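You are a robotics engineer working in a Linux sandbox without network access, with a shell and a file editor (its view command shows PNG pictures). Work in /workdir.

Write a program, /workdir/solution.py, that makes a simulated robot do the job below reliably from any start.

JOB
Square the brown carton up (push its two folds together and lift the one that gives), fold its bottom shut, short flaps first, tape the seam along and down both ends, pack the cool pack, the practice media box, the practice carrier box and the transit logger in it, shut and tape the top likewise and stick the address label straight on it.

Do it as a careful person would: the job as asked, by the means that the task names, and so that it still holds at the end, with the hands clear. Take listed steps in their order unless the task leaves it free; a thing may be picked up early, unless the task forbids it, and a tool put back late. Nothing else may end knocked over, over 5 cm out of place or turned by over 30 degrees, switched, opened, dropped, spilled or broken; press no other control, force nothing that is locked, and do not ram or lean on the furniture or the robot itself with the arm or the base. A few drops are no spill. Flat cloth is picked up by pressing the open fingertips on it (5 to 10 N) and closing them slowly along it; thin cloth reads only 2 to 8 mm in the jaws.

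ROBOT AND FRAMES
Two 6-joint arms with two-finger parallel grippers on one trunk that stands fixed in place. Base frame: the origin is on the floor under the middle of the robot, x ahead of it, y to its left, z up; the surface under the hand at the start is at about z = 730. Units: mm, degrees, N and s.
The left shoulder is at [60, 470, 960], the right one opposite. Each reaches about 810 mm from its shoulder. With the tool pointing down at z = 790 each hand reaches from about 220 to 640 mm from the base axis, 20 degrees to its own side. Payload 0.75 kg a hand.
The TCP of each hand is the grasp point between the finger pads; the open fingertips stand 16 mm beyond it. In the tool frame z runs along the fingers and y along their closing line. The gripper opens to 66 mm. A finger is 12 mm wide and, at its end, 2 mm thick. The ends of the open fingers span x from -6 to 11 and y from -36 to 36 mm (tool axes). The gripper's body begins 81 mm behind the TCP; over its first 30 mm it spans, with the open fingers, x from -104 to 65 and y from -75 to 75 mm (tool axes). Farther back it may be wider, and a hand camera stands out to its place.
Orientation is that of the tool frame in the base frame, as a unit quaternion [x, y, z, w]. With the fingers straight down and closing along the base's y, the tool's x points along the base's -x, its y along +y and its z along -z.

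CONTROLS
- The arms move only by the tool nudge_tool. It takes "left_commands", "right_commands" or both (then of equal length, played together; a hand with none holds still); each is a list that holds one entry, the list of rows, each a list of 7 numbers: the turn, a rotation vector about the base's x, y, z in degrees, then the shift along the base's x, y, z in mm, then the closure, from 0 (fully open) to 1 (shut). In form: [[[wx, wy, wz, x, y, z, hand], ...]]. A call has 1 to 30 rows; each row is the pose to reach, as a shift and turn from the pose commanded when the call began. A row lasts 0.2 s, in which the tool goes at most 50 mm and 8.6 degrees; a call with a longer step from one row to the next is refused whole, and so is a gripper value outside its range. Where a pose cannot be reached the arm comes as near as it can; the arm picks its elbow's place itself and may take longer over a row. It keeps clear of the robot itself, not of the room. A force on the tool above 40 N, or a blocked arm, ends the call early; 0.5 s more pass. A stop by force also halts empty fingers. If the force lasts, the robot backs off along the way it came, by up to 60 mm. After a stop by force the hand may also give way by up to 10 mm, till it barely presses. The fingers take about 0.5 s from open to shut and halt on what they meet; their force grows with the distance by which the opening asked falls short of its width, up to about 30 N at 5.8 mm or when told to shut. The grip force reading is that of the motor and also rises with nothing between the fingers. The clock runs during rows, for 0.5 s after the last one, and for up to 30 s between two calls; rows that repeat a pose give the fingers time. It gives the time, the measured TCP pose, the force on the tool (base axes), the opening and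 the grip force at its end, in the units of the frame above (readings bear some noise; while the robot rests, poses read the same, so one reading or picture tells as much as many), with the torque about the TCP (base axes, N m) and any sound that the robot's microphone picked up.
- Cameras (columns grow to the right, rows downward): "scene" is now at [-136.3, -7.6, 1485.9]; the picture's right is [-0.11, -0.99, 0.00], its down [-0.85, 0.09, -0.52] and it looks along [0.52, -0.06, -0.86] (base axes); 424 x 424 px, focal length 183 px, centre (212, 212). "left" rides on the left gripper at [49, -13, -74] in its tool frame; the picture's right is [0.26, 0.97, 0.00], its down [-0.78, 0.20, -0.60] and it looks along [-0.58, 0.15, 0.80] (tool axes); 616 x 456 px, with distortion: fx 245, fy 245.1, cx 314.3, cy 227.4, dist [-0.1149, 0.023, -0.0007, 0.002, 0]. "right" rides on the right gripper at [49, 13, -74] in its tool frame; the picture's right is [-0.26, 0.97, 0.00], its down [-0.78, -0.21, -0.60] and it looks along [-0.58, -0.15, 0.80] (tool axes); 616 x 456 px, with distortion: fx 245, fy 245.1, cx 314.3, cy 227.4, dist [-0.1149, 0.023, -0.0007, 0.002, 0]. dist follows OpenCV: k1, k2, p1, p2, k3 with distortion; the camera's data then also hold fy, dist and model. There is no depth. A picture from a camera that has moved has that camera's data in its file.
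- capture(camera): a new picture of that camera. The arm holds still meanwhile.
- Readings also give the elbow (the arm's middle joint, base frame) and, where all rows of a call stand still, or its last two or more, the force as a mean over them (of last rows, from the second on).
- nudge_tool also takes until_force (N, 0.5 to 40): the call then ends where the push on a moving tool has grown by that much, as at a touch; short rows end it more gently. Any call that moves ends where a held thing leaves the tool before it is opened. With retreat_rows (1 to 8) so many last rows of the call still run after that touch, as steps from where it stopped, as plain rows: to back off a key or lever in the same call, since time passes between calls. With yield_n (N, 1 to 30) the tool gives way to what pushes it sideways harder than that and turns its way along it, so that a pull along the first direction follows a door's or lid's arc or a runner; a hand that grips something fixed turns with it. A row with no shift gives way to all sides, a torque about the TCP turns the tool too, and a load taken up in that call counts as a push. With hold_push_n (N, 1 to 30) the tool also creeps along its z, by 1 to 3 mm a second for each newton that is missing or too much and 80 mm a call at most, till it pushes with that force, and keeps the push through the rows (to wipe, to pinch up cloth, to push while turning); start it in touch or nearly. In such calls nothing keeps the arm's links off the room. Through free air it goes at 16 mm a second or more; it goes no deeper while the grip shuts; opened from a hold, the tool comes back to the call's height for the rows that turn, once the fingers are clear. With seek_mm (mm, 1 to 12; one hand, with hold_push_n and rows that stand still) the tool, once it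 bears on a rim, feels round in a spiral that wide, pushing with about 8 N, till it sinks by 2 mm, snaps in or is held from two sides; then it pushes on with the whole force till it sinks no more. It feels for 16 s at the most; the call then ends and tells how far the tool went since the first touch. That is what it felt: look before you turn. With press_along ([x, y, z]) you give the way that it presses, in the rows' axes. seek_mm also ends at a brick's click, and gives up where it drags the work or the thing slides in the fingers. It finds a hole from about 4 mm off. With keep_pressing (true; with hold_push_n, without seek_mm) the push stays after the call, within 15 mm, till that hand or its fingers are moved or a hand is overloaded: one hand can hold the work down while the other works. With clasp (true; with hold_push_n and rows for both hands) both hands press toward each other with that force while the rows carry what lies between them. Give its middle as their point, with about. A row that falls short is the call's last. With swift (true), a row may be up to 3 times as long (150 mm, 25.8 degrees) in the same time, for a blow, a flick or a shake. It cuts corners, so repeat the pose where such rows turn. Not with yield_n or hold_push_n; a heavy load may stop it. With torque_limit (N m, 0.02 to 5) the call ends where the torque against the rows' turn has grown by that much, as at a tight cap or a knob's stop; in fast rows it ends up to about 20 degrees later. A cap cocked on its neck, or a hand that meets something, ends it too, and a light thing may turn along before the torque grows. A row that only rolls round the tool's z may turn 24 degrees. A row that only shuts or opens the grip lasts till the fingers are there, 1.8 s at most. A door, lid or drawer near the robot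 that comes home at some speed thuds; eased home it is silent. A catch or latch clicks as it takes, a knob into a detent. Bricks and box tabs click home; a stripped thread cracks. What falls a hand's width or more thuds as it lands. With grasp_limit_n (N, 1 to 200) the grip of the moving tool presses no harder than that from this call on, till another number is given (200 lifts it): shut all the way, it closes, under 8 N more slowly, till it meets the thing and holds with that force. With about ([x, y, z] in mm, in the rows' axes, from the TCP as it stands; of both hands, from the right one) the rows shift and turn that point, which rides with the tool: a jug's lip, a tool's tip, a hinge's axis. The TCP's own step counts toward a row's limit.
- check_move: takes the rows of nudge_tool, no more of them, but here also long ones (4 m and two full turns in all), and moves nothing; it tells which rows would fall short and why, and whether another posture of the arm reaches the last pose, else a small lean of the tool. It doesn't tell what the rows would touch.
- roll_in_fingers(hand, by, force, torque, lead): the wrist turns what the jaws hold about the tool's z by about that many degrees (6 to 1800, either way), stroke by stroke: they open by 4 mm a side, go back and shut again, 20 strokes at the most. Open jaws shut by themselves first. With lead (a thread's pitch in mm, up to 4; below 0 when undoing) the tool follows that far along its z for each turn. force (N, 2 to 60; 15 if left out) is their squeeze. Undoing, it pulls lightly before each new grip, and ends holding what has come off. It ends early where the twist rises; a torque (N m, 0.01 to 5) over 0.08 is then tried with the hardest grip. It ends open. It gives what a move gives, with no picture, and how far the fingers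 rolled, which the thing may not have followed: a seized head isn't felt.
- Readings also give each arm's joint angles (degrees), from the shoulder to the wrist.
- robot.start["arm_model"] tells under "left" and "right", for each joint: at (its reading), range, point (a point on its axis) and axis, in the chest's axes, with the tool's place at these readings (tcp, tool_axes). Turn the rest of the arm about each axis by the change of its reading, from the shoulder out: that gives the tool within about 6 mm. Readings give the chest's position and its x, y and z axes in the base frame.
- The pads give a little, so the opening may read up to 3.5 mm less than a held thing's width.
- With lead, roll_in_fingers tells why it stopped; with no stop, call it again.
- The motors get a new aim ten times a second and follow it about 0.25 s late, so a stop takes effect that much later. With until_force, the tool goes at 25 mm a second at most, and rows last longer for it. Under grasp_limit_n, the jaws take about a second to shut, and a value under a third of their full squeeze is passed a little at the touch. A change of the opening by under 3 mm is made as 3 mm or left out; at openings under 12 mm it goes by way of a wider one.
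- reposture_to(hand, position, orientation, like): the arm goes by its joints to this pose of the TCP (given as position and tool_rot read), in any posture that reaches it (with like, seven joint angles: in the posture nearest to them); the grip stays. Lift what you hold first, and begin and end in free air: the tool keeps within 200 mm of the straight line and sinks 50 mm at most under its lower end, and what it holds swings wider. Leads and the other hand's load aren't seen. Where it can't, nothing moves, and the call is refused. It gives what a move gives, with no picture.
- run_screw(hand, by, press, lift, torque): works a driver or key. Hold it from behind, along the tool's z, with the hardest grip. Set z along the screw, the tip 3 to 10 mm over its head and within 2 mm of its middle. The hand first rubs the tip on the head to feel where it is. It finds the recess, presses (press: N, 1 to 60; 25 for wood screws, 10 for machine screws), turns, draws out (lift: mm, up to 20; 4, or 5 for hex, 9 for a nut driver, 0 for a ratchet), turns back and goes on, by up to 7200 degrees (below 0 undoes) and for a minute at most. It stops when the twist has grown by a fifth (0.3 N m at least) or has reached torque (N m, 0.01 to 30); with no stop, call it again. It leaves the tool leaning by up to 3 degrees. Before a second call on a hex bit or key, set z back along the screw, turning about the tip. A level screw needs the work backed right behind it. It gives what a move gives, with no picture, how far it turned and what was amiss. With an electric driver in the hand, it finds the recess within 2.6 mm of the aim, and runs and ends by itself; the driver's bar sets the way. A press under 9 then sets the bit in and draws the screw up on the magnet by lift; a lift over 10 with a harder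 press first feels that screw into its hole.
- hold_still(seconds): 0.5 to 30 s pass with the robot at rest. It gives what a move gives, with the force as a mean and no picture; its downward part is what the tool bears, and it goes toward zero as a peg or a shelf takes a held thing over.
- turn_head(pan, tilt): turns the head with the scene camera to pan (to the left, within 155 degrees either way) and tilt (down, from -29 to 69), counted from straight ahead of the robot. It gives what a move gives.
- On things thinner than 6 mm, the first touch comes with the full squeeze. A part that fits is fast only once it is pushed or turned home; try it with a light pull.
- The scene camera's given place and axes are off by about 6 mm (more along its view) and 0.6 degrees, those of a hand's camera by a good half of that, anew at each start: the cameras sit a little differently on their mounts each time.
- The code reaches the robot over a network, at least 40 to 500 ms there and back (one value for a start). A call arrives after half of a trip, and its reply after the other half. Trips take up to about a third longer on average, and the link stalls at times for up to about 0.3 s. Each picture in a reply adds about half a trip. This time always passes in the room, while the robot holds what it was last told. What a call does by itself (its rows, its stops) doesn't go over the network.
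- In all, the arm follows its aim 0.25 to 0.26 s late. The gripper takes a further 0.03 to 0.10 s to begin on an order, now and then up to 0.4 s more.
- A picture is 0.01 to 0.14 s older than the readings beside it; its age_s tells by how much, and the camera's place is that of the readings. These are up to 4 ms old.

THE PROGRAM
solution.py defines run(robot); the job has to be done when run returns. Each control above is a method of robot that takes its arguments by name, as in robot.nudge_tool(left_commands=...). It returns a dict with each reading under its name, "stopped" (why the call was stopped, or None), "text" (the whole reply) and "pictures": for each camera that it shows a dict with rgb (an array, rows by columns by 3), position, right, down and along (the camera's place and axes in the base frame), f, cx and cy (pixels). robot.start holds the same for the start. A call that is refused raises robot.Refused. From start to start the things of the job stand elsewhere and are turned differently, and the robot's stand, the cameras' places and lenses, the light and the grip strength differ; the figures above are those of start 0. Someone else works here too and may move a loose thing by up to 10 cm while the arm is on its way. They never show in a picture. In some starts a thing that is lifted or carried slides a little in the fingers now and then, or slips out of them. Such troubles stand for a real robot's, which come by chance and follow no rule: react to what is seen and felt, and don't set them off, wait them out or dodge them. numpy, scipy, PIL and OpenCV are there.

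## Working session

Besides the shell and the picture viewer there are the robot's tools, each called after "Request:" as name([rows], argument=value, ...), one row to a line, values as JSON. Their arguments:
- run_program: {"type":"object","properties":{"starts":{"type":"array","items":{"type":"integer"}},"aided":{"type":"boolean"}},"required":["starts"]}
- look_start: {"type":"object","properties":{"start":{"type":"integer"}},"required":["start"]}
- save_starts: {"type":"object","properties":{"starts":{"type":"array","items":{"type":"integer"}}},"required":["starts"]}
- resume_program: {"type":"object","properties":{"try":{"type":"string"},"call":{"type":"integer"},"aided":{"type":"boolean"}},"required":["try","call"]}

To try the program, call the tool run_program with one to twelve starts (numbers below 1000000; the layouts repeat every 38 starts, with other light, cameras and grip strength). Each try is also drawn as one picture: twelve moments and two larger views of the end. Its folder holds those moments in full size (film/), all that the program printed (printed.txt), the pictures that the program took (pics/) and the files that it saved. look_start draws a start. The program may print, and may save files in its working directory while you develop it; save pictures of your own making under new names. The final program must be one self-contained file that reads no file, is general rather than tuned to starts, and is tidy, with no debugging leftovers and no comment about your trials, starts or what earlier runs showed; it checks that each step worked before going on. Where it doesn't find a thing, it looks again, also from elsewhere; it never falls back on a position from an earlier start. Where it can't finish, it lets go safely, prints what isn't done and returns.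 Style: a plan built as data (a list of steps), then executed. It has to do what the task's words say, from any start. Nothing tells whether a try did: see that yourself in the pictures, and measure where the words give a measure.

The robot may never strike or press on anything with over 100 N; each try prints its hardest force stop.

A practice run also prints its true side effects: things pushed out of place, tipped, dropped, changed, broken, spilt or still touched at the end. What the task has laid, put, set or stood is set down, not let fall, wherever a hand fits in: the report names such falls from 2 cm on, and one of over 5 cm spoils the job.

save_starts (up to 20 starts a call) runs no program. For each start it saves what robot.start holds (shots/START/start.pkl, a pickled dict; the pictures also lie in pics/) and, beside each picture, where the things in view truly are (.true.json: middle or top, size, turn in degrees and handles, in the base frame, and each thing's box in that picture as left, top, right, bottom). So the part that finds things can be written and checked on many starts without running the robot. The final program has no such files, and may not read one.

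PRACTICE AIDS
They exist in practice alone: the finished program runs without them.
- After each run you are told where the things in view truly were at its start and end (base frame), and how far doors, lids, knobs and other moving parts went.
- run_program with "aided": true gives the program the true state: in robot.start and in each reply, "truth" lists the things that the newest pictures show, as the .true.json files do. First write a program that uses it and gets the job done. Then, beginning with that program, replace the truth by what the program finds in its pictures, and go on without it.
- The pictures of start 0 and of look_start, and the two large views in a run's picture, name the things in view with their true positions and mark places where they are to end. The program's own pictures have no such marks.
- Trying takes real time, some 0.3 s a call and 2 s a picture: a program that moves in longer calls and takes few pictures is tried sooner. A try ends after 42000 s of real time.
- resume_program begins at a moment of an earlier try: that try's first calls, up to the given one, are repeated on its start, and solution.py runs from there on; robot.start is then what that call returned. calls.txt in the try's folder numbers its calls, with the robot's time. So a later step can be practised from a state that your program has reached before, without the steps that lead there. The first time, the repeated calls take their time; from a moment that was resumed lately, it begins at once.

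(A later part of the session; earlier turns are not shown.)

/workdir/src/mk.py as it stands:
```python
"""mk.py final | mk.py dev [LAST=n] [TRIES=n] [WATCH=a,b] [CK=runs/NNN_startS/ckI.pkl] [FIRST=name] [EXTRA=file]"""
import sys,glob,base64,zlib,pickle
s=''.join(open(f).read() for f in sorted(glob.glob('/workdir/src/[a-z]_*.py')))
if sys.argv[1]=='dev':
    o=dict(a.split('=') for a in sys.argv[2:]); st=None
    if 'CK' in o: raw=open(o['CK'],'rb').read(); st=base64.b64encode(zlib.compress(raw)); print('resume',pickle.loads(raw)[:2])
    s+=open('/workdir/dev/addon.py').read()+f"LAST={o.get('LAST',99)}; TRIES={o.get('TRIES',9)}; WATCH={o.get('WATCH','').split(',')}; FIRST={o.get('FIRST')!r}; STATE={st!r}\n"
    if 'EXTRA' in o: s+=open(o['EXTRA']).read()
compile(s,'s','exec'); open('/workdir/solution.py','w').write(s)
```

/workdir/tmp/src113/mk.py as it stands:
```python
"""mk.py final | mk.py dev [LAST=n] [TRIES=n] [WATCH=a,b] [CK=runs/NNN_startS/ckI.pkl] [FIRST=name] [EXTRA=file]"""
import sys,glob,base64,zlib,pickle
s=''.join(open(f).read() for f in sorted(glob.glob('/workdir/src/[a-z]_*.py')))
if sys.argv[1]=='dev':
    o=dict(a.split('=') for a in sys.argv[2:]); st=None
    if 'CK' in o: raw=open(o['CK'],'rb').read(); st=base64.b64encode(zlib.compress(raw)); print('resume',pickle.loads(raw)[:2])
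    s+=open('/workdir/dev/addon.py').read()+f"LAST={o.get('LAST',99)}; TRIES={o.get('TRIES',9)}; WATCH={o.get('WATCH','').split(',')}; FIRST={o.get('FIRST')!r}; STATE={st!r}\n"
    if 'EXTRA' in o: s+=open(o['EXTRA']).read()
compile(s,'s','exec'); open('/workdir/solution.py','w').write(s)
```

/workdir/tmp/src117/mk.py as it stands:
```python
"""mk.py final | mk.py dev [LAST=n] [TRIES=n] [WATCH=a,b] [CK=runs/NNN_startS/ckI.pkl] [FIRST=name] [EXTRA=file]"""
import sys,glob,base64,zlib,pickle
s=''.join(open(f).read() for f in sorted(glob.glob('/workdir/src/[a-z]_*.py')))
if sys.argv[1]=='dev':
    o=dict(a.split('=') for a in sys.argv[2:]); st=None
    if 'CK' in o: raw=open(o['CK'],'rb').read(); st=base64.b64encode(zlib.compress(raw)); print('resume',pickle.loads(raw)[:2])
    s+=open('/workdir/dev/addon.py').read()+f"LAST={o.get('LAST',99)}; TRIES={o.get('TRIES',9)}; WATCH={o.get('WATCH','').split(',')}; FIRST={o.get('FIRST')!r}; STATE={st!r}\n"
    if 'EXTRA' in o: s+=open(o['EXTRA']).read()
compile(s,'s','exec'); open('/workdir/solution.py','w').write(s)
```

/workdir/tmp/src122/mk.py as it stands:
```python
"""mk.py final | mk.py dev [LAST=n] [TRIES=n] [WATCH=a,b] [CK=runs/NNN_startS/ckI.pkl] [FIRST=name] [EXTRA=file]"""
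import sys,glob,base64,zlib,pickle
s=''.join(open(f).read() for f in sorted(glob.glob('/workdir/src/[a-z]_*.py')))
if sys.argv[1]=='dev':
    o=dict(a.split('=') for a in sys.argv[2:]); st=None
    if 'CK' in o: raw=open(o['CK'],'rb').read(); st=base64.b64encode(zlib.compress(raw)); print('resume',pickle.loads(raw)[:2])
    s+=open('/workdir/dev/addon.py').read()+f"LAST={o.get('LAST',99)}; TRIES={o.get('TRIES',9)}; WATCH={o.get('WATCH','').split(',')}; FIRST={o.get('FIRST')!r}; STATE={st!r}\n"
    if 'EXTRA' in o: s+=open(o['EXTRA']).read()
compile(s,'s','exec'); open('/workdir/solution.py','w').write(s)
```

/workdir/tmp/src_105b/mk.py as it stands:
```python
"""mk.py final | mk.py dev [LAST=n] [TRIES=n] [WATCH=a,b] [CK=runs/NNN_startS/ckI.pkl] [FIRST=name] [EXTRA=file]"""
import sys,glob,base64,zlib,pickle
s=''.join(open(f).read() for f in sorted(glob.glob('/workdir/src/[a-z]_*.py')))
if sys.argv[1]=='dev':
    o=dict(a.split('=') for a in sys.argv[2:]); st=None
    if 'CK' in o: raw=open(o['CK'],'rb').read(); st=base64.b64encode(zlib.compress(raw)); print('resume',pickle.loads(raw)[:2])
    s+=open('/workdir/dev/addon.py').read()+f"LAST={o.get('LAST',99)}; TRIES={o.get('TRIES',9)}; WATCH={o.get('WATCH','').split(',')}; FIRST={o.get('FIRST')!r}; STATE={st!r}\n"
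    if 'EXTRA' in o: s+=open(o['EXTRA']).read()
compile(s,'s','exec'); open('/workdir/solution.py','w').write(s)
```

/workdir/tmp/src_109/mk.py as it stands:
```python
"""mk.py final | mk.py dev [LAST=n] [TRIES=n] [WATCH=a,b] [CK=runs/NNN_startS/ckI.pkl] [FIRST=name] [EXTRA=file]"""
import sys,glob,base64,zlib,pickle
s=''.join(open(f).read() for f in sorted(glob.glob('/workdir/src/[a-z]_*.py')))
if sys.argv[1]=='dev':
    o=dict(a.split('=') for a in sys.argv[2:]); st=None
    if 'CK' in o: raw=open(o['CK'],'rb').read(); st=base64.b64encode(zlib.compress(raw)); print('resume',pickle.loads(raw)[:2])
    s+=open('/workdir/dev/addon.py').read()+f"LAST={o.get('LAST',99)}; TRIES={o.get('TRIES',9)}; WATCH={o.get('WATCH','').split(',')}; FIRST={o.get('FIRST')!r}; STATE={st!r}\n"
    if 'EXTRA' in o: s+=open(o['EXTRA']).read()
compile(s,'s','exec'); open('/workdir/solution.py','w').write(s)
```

```bash
cd /workdir && sed -n 170,225p runs/125_start20/log.txt | cut -c1-220; cat src/h_tape.py
```

```text
250 440 m take_gun:1873 l[393 -56 178]e[-4 0 0]b[2 -3 7 -1 -4 0] r[310 -359 1]e[-1 -1 0]g20b[-1 -6 1 -2 8 -1]  
  gun [-0.8  2. ] [1 6 2] T[4 1 13 -1 1]
253 451 m take_gun:1876 l[393 -56 178]e[-4 0 0]F[-2 2 22]b[2 -3 7 -1 -4 0] r[183 -360 275]e[-2 -3 4]g20b[-1 -6 1 -2 8 -1]  roller[-241 -188 -64] 
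255 460 t take_gun:1877 l[393 -56 178]e[-4 0 0]F[-2 2 22]b[2 -3 7 -1 -4 0] r[312 -496 534]e[-4 -4 4]g20  roller[-67 -307 324] 
257 468 t tape_seam:1992 l[-4 70 2]e[-4 1 0]F[-1 2 22]b[2 -3 7 -1 -4 0] r[28 -166 263]e[-1 0 6]g19  roller[1 -150 75] 
  gun [-0.9  1.8] [1 6 3] T[4 -1 13 2 0]
  gun [-0.7  1.5] [5 5 2] T[4 -1 13 2 0]
261 473 m up_the_end:1754 l[-4 70 2]e[-4 1 0]b[2 -3 7 -1 -4 0] r[31 -158 152]e[1 0 9]g19  roller[6 -140 -41] 
262 474 s up_the_end:1755 l[-4 70 2]e[-4 1 0]b[2 -3 7 -1 -4 0] r[29 -160 141]e[0 -1 -2]g19  roller[-1 -142 -52] 
263 477 m up_the_end:1756 l[-4 70 2]e[-4 1 0]b[2 -3 7 -1 -4 0] r[28 -141 141]e[-1 -1 -2]g19  roller[-2 -128 -52] 
264 478 m up_the_end:1758 l[-4 70 2]e[-4 1 0]F[-2 4 22]b[2 -3 7 -1 -4 0] r[27 -131 138]e[-2 9 -4]g20  roller[-4 -118 -54] 
265 480 m up_the_end:1758 l[-4 70 2]e[-4 1 0]F[-2 3 22]b[2 -3 7 -1 -4 0] r[27 -127 140]e[-2 13 -6]g21  roller[-6 -112 -52] 
266 481 m up_the_end:1758 l[-4 70 2]e[-4 1 0]b[2 -3 7 -1 -4 0] r[26 -123 143]e[-3 17 -6]g21  roller[-7 -108 -49] 
267 482 m up_the_end:1758 l[-4 70 2]e[-4 1 0]F[-4 6 22]b[2 -3 7 -1 -4 0] r[26 -119 145]e[-3 21 -6]g22  roller[-7 -102 -46] 
268 485 m withdraw:1820 l[-4 70 2]e[-4 1 0]F[-3 4 22]b[2 -3 7 -1 -4 0] r[24 -154 145]e[-1 -2 -1]g19 rip roller[-4 -138 -48] 
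269 489 m withdraw:1821 l[-4 70 2]e[-4 1 0]b[2 -3 7 -1 -4 0] r[25 -153 222]e[0 -1 -5]g19  roller[-6 -136 30] 
269 489 s withdraw:1822 l[-4 70 2]e[-4 1 0]b[2 -3 7 -1 -4 0] r[25 -153 222]e[0 -1 -5]g19  roller[-6 -136 30] 
  gun [2.6 2. ] [6 7 -9] T[7 -1 13 5 1]
  gun [2.5 2. ] [8 7 -8] T[7 -1 13 5 1]
273 493 m up_the_end:1754 l[-4 70 2]e[-4 1 0]b[2 -3 7 -1 -4 0] r[13 -157 144]e[-2 -2 -1]g19  roller[-5 -143 -51] 
273 493 s up_the_end:1755 l[-4 70 2]e[-4 1 0]b[2 -3 7 -1 -4 0] r[13 -157 144]e[-2 -2 -1]g19  roller[-5 -143 -51] 
274 496 m up_the_end:1756 l[-4 70 2]e[-4 1 0]F[-3 5 21]b[2 -3 7 -1 -4 0] r[14 -138 142]e[-1 -1 -3]g19  roller[-6 -128 -53] 
275 497 m up_the_end:1758 l[-4 70 2]e[-4 1 0]F[-3 6 22]b[2 -3 7 -1 -4 0] r[13 -130 140]e[-1 8 -5]g20  roller[-8 -119 -55] 
276 499 m up_the_end:1758 l[-4 70 2]e[-4 1 0]F[-4 6 22]b[2 -3 7 -1 -4 0] r[12 -125 142]e[-2 13 -6]g21  roller[-11 -112 -53] 
277 500 m up_the_end:1758 l[-4 70 2]e[-4 1 0]b[2 -3 7 -1 -4 0] r[12 -120 144]e[-3 17 -6]g21  roller[-11 -107 -50] 
278 501 m up_the_end:1758 l[-4 70 2]e[-4 1 0]b[2 -3 7 -1 -4 0] r[12 -117 147]e[-3 21 -7]g22  roller[-11 -102 -47] 
279 504 m withdraw:1820 l[-4 70 2]e[-4 1 0]b[2 -3 7 -1 -4 0] r[22 -151 147]e[0 -1 -1]g19  roller[4 -136 -48] 
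280 508 m withdraw:1821 l[-4 70 2]e[-4 1 0]b[2 -3 7 -1 -4 0] r[22 -152 223]e[0 -3 -5]g19  roller[1 -137 29] 
281 509 s withdraw:1822 l[-4 70 2]e[-4 1 0]b[2 -3 7 -1 -4 0] r[23 -149 229]e[0 0 1]g19  roller[5 -135 35] 
  gun [3.  2.1] [8 7 -10] T[11 0 14 6 1]
  gun [3. 2.] [10 7 -10] T[11 0 14 6 1]
285 514 m up_the_end:1754 l[-4 70 2]e[-4 1 0]b[2 -3 7 -1 -4 0] r[19 -154 149]e[-2 2 3]g19  roller[5 -141 -48] 
287 516 s up_the_end:1755 l[-4 70 2]e[-4 1 0]b[2 -3 7 -1 -4 0] r[23 -156 147]e[2 -1 1]g19  roller[5 -142 -49] 
288 518 m up_the_end:1756 l[-4 70 2]e[-4 1 0]b[2 -3 7 -1 -4 0] r[23 -138 150]e[2 -1 3]g19  roller[6 -128 -47] 
289 520 m up_the_end:1758 l[-4 70 2]e[-4 1 0]b[2 -3 7 -1 -4 0] r[22 -128 149]e[1 9 2]g20  roller[4 -117 -48] 
290 521 m up_the_end:1758 l[-4 70 2]e[-4 1 0]b[2 -3 7 -1 -4 0] r[22 -123 149]e[1 15 -1]g21  roller[2 -111 -47] 
291 523 m up_the_end:1758 l[-4 70 2]e[-4 1 0]F[-4 6 22]b[2 -3 7 -1 -4 0] r[20 -119 153]e[-1 18 0]g22  roller[1 -106 -43] 
292 524 m up_the_end:1758 l[-4 70 2]e[-4 1 0]F[-3 5 22]b[2 -3 7 -1 -4 0] r[20 -114 156]e[-1 23 0]g22  roller[0 -99 -40] 
293 527 m withdraw:1820 l[-4 70 2]e[-4 1 0]b[2 -3 7 -1 -4 0] r[22 -150 157]e[1 -1 1]g19  roller[4 -138 -39] 
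294 530 m withdraw:1821 l[-4 70 2]e[-4 1 0]b[2 -3 7 -1 -4 0] r[22 -149 231]e[1 0 0]g19  roller[5 -134 35] 
294 530 s withdraw:1822 l[-4 70 2]e[-4 1 0]b[2 -3 7 -1 -4 0] r[22 -149 231]e[1 0 0]g19  roller[5 -134 35] 
!! no tape comes off the gun
295 532 m let_go:2192 l[-5 69 9]e[-1 -1 7]b[2 -3 7 -1 -4 0] r[23 -150 234]e[1 0 3]g19  roller[5 -135 38] 
296 534 m let_go:2193 l[-5 83 29]e[-3 1 -3]b[2 -3 7 -1 -4 0] r[0 -148 245]e[3 0 4]g19  roller[-18 -131 48] 
297 535 m let_go:2194 l[5 105 75]e[-3 1 -4]b[2 -3 7 -1 -4 0] r[-12 -171 244]e[1 0 3]g19 snap roller[-28 -155 47] 
298 542 t put_gun_back:1885 l[5 106 75]e[-3 1 -4]b[2 -3 7 -1 -4 0] r[-250 -300 354]e[-1 -1 1]g19  roller[-57 -318 319] 
  gun [2.4 3.5] [10 12 -8] T[15 0 15 5 0]
301 552 t put_gun_back:1891 l[5 106 75]e[-3 1 -4]b[2 -3 7 -1 -4 0] r[-315 -124 116]e[2 0 -1]g19  roller[-233 -183 -54] 
301 552 s put_gun_back:1892 l[5 106 75]e[-3 1 -4]b[2 -3 7 -1 -4 0] r[-315 -124 116]e[2 0 -1]g19  roller[-233 -183 -54] 
303 561 m put_gun_back:1893 l[5 106 75]e[-3 1 -4]b[2 -3 7 -1 -4 0] r[-213 -173 -136]e[6 0 0]g18  roller[-32 -250 -140] 
304 563 m set_down:1157 l[5 106 75]e[-3 1 -4]b[2 -3 7 -1 -4 0] r[-194 -175 -162]e[6 -1 0]g18  roller[-13 -247 -140] 
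305 564 s set_down:1159 l[5 106 75]e[-3 1 -4]b[2 -3 7 -1 -4 0] r[-199 -174 -161]e[1 0 0]g18  roller[-17 -246 -142] 
306 565 m set_down:1161 l[5 106 75]e[-3 1 -4]b[2 -3 7 -1 -4 0] r[-202 -174 -176]e[-2 0 0]g18  roller[-20 -245 -158] 
307 567 m set_down:1163 l[5 106 75]e[-3 1 -4]b[2 -3 7 -1 -4 0] r[-204 -173 -177]e[-4 1 -2]g38  
308 569 m set_down:1164 l[5 106 75]e[-3 1 -4]b[2 -3 7 -1 -4 0] r[-205 -172 -102]e[-5 2 -1]g38  
309 576 t let_go:2201 l[127 472 75]e[-1 1 0] r[-208 -297 73]e[-2 1 0]  


# ---------------------------------------------------------------- taping

TAPING_SPOT = Place(418, -119, 21.5)
GUN_GRIP, GUN_ROLLER, GUN_WEIGHT = vec(49, 0, 17), vec(234, -33, 29), vec(125, 10, 29)
GUN_TOE, GUN_RIDGE = vec(243, -38, 0), unit((-88, 108, 0))  # the line on which it rests when its handle is propped up
GUN_HOLD = rot_y(-4) @ DOWN
GUN_ALOFT = vec(43, -18, 122, -104, 116, -10)
FIRST_YAW = 20  # the most with which the wrist gets the gun to the first end
LAST_BEND = 42  # a straighter elbow at the last end makes the joints' friction read as a great force
WALL = HALF_LENGTH + 12  # where the roller's axis is when it touches an end wall
LANDING = -101  # where it comes down on the top
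HEADINGS = (-118, -100, -25, 60, 108, 119), (-4, 3, -5, -11, -20, -36)  # places along the seam, and the gun's lean


def warmth(view, full=0.15):
    """For each pixel: 1 where it is reddish, like the tape, and -1 where it is bluish, like the gun."""
    r, g, b = channels(view)
    return np.clip((r - b) / (r + g + b + 0.05) / full, -1, 1)


class HeldGun:
    """How the tape gun sits in the right hand, and the strokes that its roller makes on the carton."""

    def __init__(self, job):
        self.job, self.rig, self.arm = job, job.rig, job.rig.right
        self.slip = self.hub_error = np.zeros(2)
        self.overhang = self.aside = self.steering = 0.0
        self.laid, self.pressure = LANDING, 9.0
        for self.skew in range(7):
            if self.arm.joints(self.at(WALL + 2, -14, -68)[self.arm])[2] > ELBOW_KINK + LAST_BEND:
                break

    def in_tool(self, points, slip):
        return (points - GUN_GRIP + X * self.overhang) @ rotation((0, *slip)).T @ GUN_HOLD

    def means(self, values, view, points, slips):
        placed = np.array([self.in_tool(points, slip) for slip in slips]) @ self.arm.now.R.T + self.arm.now.p
        return sample(values, view, placed).mean(1)

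    def seen_overhang(self):
        """How far the gun has slid forward in the fingers, by where its handle seems to end."""
        view, = self.rig.look(self.arm)
        values, xs = warmth(view), np.arange(30, 150)
        along = [self.means(values, view, np.array([(x, y, 43) for y in (-2, 1, 4)]), [self.slip])[0] for x in xs]
        return max((xs[np.cumsum(along).argmin()] + self.overhang - 72) / 2.2, -5)

    def seen_slip(self):
        """How far the gun has turned in the fingers: by the hub in its roll and, where it shows, by its roller's black end."""
        view, = self.rig.look(self.arm)
        slips = np.mgrid[-20:22, -12:12:0.5].reshape(2, -1).T
        slips = slips[slips @ (1, -2) <= 30]  # beyond that, the handle's end would be taken for the hub
        roll, hub = (self.means(warmth(view), view, np.vstack([disc(*GUN_HUB, radius)[0] for radius in radii]), slips)
                     for radii in ((39, 43, 47), (25, 29, 33)))
        if (roll - hub).max() < 0.2 or not 15 < self.arm.gap < 28:
            raise Trouble("the tape gun has slipped")
        unlikely = 0.012 * np.maximum(abs(slips[:, 1]), 2)
        guess, level = slips[(roll - hub - unlikely).argmax()] + self.hub_error, colours(view)[2]
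        around = cv2.morphologyEx(np.pad(level, ((0, 21), (0, 0))), cv2.MORPH_CLOSE, np.ones((21, 1)))[:-21]
        changes, end = np.mgrid[-4:4.1:0.25, -5:5.1:0.5].reshape(2, -1).T, GUN_ROLLER + skin((-8, -9, 25), (8, 9, 25), 4)
        darkness, colour = (self.means(values, view, end, guess + changes) for values in (1 - level / (around + 0.03), warmth(view, 0.5)))
        scores = darkness - np.maximum(colour - 0.27, 0) - 0.006 * (changes ** 2).sum(1)
        change = changes[scores.argmax()] * (scores.max() > 0.5)
        self.hub_error = np.clip(self.hub_error + 0.3 * change, -4.5, 4.5)
        return guess + change

    def measure(self, rolling=False):
        """A roller that bears on the card does not skid. The hand follows it till the gun is upright, and then steers it."""
        pitch, twist = self.seen_slip()
        self.slip = np.clip(pitch, min(self.slip[0], -1), max(self.slip[0], 2)) if rolling else pitch, twist
        self.steering = np.clip(self.roller((pitch, twist))[0] - self.aside - 2, -12, 3) if rolling else self.steering / 2

    def at(self, y, z, heading=None, force=(0, 0)):
        """The roller at y along the seam and z above it, the gun's head turned from straight down toward y."""
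        c, s = cos_sin(np.interp(y, *HEADINGS) if heading is None else heading)
        lid, righting = self.job.box.lid, rot_y(np.clip(self.slip[0], -1, 6) - self.slip[0])
        yaws = min(FIRST_YAW - lid.yaw, 0), self.steering, self.steering, self.skew
        R = rot_z(np.interp(y, (-115, -90, 82, 108), yaws)) @ frame(-X, (0, s, -c)) @ righting @ GUN_HOLD
        return {self.arm: lid.pose((self.aside, y, z), R, self.in_tool(GUN_ROLLER, self.slip), (0, *force), SHUT)}

    def roller(self, slip=None):
        return self.job.box.lid.local(self.arm.now.p + self.arm.now.R @ self.in_tool(GUN_ROLLER, self.slip if slip is None else slip))

    def lay(self, *stations, **pace):
        """Move, and tell how often tape was heard to come off the roll."""
        before = self.rig.heard.count("rip")
        self.rig.move(*stations, **pace)
        return self.rig.heard.count("rip") - before

    def insist(self, stroke, *arguments):
        """Make a stroke, if need be again and a little to either side, till it lays tape."""
        holding_down = {self.rig.left: self.rig.left.goal}
        for attempt, self.aside in enumerate((self.aside, -4, 4)):
            try:
                if stroke(attempt, *arguments):
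                    return
            except Overload:  # a stop slackens both arms
                self.rig.move(holding_down, speed=5)
        raise Trouble("no tape comes off the gun")

    def up_the_end(self, attempt):
        """The push grows till the tape takes, and further on the way up, since the gun gives in the fingers."""
        if attempt:
            self.withdraw()
        self.measure()
        self.overhang = self.seen_overhang()
        if self.overhang > 20:
            raise Trouble("the tape gun has slid in the fingers")
        self.measure()
        self.rig.move(self.at(-WALL - 16, -50), speed=12, turn=3)
        self.rig.settle(self.arm, within=3, tries=2)
        self.rig.move(self.at(2 - WALL, -50, force=(3, 0)), speed=3)
        for z, push in ((-50, 7.5), (-47, 9), (-44, 10.5), (-41, 12)):
            if self.lay(self.at(2 - WALL, z, force=(push, 0)), speed=3):
                return self.lay(self.at(2 - WALL, -9, force=(min(push + 2, 13), 0)), self.at(2 - WALL, -5, force=(8, 0)), speed=4)
        return False

    def land(self, y):
        self.rig.move(self.at(self.roller()[1], 27), speed=6, turn=3)
        self.rig.move(self.at(y, 25), speed=8, turn=3)
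        self.measure()
        self.rig.move(self.at(y, 22), speed=5, turn=3)
        self.rig.settle(self.arm, tries=2)
        self.rig.move(self.at(y, 12, force=(0.5, -8)), speed=3)

    def roll(self, end):
        """Roll along the top for as long as tape comes. The pressure is reckoned anew from the height felt on the way."""
        start = self.roller()[1]
        for y in np.linspace(start, end, int(abs(end - start) / 22) + 2):
            self.measure(rolling=True)
            _, felt, z = self.roller()
            if self.lay(self.at(y, np.clip(z, 2, 20), force=(1.5, -self.pressure)), speed=5, turn=2):
                self.laid = self.roller()[1]
            if self.roller()[1] < (felt + y) / 2 - 8:
                raise Trouble("the roller is caught")
            if self.roller()[1] > self.laid + 33:
                self.pressure = min(self.pressure + 1, 11)
                return False
        return True

    def along_the_top(self, attempt, end):
        if attempt:
            self.land(max(self.laid - 40, LANDING))
        return self.roll(end)

    def down_the_end(self, attempt):
        """The roller is drawn ever harder against the wall till tape comes, and only then goes a step further down."""
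        if attempt:
            self.withdraw()
            self.land(70)
            self.roll(108)
        self.rig.move(self.at(118, 12, force=(1.5, -6)), self.at(WALL + 2, 9, -42, (1, -1)), speed=3, turn=2)
        self.measure()
        self.rig.move(self.at(WALL + 6, -14, -68), speed=4, turn=2)
        self.measure()
        y, z, height = WALL + 2, -14, self.roller()[2]
        x, aim, push, most, laid = 0, -9, 2.5, 11, 0
        while push < most and abs(x) < 25 and -64 < height < 2 and laid > -45:
            z += np.clip(aim - height, -14, 4)
            heading = np.interp(self.job.box.lid.z + z, (48, 82), (-60, -69))  # the hand has to stay above the robot's stand
            taken = self.lay(self.at(y - 2, z, heading, (-push, 0)), speed=2.5, turn=1.2)
            x, _, height = self.roller(self.seen_slip())
            y = np.clip(self.roller()[1], WALL - 16, WALL + 2)
            if taken:
                aim, push, laid = max(height - 14, -51), max(push + 0.3, 4.5), height
                most = min(most, push + 2.5) if laid < -35 else most
            else:
                aim, push = aim - 1, push + 1
        return laid < -35

    def withdraw(self):
        """Take the roller off the wall that it may be on, and up."""
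        _, y, z = self.roller()
        if z < 10 and abs(y) > 100 + min(z, 0):
            y = np.sign(y) * (WALL + 10)
        self.rig.move(self.at(y, z), speed=3, turn=2)
        self.rig.move(self.at(y, max(z, 34)), speed=6, turn=2)
        self.rig.settle(self.arm, within=6, tries=2)

    def cut(self):
        """Tip the blade against the tape and draw the gun away."""
        z = self.roller()[2]
        self.rig.move(self.at(WALL - 5, z, -34, (-7, 0)), speed=3, turn=2)
        self.rig.move(self.at(WALL + 16, z + 5), self.at(WALL + 16, 45), self.at(0, 70), self.at(-145, 60), speed=14, turn=3)


def gun_way(job, place, allowance=ZERO, slip=0.0):
    """Stations by which the gun leaves the table. It is tipped onto its head, for held level it would swivel in the fingers."""
    arm, blocks = job.rig.right, job.obstacles(but=GUN)

    def tipped(angle, aside):
        c, s = cos_sin(angle)
        foot = place.toward(Place(255, place.y + aside, 0), angle / 68)
        return foot.pose(GUN_GRIP * (1, 1, c) + Z * 200 * s, rot_y(angle) @ GUN_HOLD, allowance, grip=SHUT)

    def room(pose):
        return min(30, *(block.gap(arm.surface(pose)) for block in blocks))

    asides = sorted(range(-30, 76, 5), key=abs)
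    way = [max((tipped(angle, aside) for aside in asides), key=room) for angle in np.linspace(8, 68 - slip, 9)]
    return [{arm: pose} for pose in (*way, way[-1].shifted((-105, 0, 86)))]


def note_gun_held(job, place, pose):
    arm, gun = job.rig.right, HeldGun(job)
    del job.places[GUN]
    job.held[arm], job.gun = (GUN, place, pose), gun
    arm.carried = gun.in_tool(np.vstack([skin(*block, pitch=45) for block in GUN.bulk]), gun.slip)
    arm.load = (4.5, gun.in_tool(GUN_WEIGHT, gun.slip))
    gun.measure()


def take_gun(job):
    """The nearer its head the gun is held, the firmer; but the fingertips have to get down to the table behind its plate."""
    rig, arm = job.rig, job.rig.right

    def hand(place, lift, back=0):
        return place.pose(GUN_GRIP + (-back, 0, lift), GUN_HOLD, grip=closure(38))

    place = job.approach(GUN, *(lambda place, lift=lift: {arm: hand(place, lift)} for lift in (98, 45, 13)), within=1.5)
    for back in (0, 4, 8, 12):
        pose = hand(place, 0, back)
        if back:
            rig.move({arm: arm.goal.gripping(pose.grip)}, hold=1)
            rig.move({arm: hand(place, 13, back)}, speed=6)
            rig.settle(arm, within=1.5, tries=2)
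        rig.move({arm: pose._replace(force=Z * -3.5)}, speed=3, hold=1)
        rig.ease(arm)
        rig.move({arm: arm.goal.gripping(SHUT)}, hold=3)
        if arm.gap < 21.3:
            note_gun_held(job, place, pose)
            rig.move(*gun_way(job, place, X * back @ GUN_HOLD), speed=11, turn=3)
            rig.travel({arm: arm.pose(GUN_ALOFT, SHUT)}, [], speed=14, turn=4)
            return job.gun
    raise Trouble("the tape gun's handle does not get deep enough into the fingers")


def put_gun_back(job):
    """On the way down the gun's head is kept off the table, on which it would jam."""
    rig, arm, gun, home = job.rig, job.rig.right, job.gun, job.gun_home
    job.travel({arm: arm.pose(GUN_ALOFT, SHUT)}, speed=16, turn=4)
    with contextlib.suppress(Trouble):
        gun.measure()
    slip = np.clip(gun.slip[0], 0, 10)
    head = gun.in_tool(GUN_ROLLER + X * 16, (slip, 0))
    low, *tipping = gun_way(job, home, head - (GUN_ROLLER - GUN_GRIP) @ GUN_HOLD, slip)[::-1]
    rig.travel(low, [], speed=16, turn=4)
    rig.settle(arm, within=5, tries=2)
    rig.move(*tipping, speed=11, turn=3)
    set_down(job, arm, home, home.pose(GUN_GRIP - X * gun.overhang, GUN_HOLD, grip=closure(38)))


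def fallen(x, y, yaw, tilt):
    """The pose of a gun with its toe at x and y, whose handle may have come down on something."""
    return Place(x, y, yaw).pose(ZERO, rotation(GUN_RIDGE * tilt), GUN_TOE)


def fallen_model(*values):
    gun = fallen(*values)
    return [part._replace(faces=part.faces @ gun.R.T + gun.p, due=1.0) for part in GUN.parts]


def find_fallen_gun(job):
    views, fits = job.look_around(job.rig.right), []
    for tilt in (0, 22, 34, 46):
        parts = [part._replace(faces=part.faces - Z * TABLE) for part in fallen_model(0, 0, 0, tilt)]
        guesses = search(Thing(GUN.name, parts, [], GUN.y_range, GUN.yaws), views)
        fits += [fit(fallen_model, (*guess, tilt), (6, 6, 3, 4), views, size=170) for guess in guesses]
    values, agreement = max(fits, key=lambda entry: entry[1])
    if agreement < GUN.likeness:
        raise Trouble("the fallen tape gun is not to be seen")
    return values


def fetch_fallen_gun(job):
    """Draw a gun that has slipped out of the fingers back to its place."""
    rig, arm, home = job.rig, job.rig.right, job.gun_home

    def hand(back):
        gun = fallen(*values)
        return {arm: Pose(gun.p + gun.R @ (GUN_GRIP + Z * back), gun.R @ GUN_HOLD, closure(50))}

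    values = find_fallen_gun(job)
    job.travel(hand(98))
    for back in (45, 4):
        values, _ = fit(fallen_model, values, (4, 4, 2, 2), rig.look("scene", arm), pull=10)
        rig.move(hand(back), speed=10)
    pose = home.pose(GUN_GRIP + Z * 4, GUN_HOLD, grip=closure(38))
    rig.move({arm: arm.goal.gripping(SHUT)}, hold=3)
    note_gun_held(job, home, pose)
    job.fallen = None
    rig.move(*gun_way(job, home)[int(abs(values[3]) / 9)::-1], speed=6, turn=2)
    set_down(job, arm, home, pose)
    job.park(arm)


def bare_spots(job):
    """The spots along the seam and down both ends where the card shows no stronger colour than beside them."""
    scene, *hands = inspect(job)
    box, ends = job.box, dict(zip((1, -1), hands))
    spots = [([scene, ends[np.sign(y)]], y, 0) for y in range(-102, 103, 12)]
    spots += [([ends[side]], side * HALF_LENGTH, -depth) for side in ends for depth in (12, 22, 32, 40)]

    def taped(view, y, z):
        on, beside = (np.median(sample(colours(view)[1], view, box.lid.world([[(side * x, y, z) for x in xs] for side in (1, -1)])))
                      for xs in ((8, 12, 16), (33, 38, 43)))
        return on > 1.2 * beside

    return [(y, z) for witnesses, y, z in spots if not any(taped(view, y, z) for view in witnesses)]


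def tape_seam(job):
    """The left hand holds the flaps shut while the right one runs the gun up one end, along the seam and down the other."""
    rig, (left, right) = job.rig, job.rig.arms

    def astride(box, z, press=0.0):
        middle = FLAP / 2 * (cos_sin(box.near)[1] - cos_sin(box.far)[1]) * min(z / 50, 1)
        return {left: box.lid.tip((middle, 70, z), rot_z(-8) @ sideways(left, 28), -Z * press)}

    def on_far_flap(z, press=0.0):
        return {left: job.box.lid.tip((60, 92, z), rot_z(-42) @ sideways(left, 68), -Z * press, SHUT)}

    def run_the_gun():
        gun.insist(gun.up_the_end)
        rig.move(gun.at(-WALL - 3, 10, force=(3, 1)), gun.at(-WALL, 26), speed=5, turn=3)
        gun.land(LANDING)
        gun.insist(gun.along_the_top, -62)
        gun.overhang += np.clip(gun.roller()[2] - 12, -10, 10)
        gun.insist(gun.along_the_top, -25)
        job.taped = True
        rig.move(astride(job.box, 45), speed=6)
        rig.move(on_far_flap(35), speed=15)
        rig.settle(left, tries=2)
        rig.move(on_far_flap(0, 12), speed=5)
        gun.insist(gun.along_the_top, 108)
        gun.insist(gun.down_the_end)
        gun.cut()

    slide_box(job, TAPING_SPOT, 20)
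    job.park(right)
    box = job.approach(None, lambda box: astride(box, 95))
    rig.move(astride(box, 62), speed=20)
    rig.settle(left, tries=2)
    rig.move(astride(box, 0, 10), speed=6)
    job.box = box._replace(**dict.fromkeys(FLAPS, 90))
    job.see_box()
    gun = take_gun(job)
    job.travel(gun.at(-150, 70), speed=14, turn=3.5)
    try:
        run_the_gun()
    except Trouble:
        gun.withdraw()
        raise
    rig.move(on_far_flap(50), speed=8)
    if not succeeds("putting the tape gun back", put_gun_back, job):
        recover(job)
    if all(bare_spots(job) for _ in range(2)):  # the first look is askew if the carton has shifted
        raise Trouble("the tape has gaps")
    job.box = job.box._replace(**dict.fromkeys(FLAPS, 90))
```

```bash
cd /workdir && python3 src/mk.py final && cp solution.py tmp/final126.py && rm -rf tmp/src126 && cp -r src tmp/src126 && wc solution.py && head -40 solution.py && grep -nE "open\(|pickle|truth|np\.load|imread" solution.py
```

```text
  2246  13123 106090 solution.py
"""Erect, fill, tape and label a carton with a two-armed robot. Units: mm, degrees, N."""
import contextlib
import itertools
from collections import namedtuple

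import cv2
import numpy as np
from scipy.optimize import least_squares
from scipy.spatial.transform import Rotation


class Trouble(Exception):
    """A step did not turn out as it should."""


class Overload(Trouble):
    """The robot ended a move because of the force that it read."""


# ---------------------------------------------------------------- geometry

X, Y, Z = np.eye(3)
ZERO = np.zeros(3)
TABLE = 730.0
FINGER = 16.0
OPEN, SHUT = 0.0, 1.0


def vec(*values):
    return np.array(values, float)


def norm(v):
    return float(np.linalg.norm(v))


def unit(v):
    return np.asarray(v, float) / max(norm(v), 1e-9)
```

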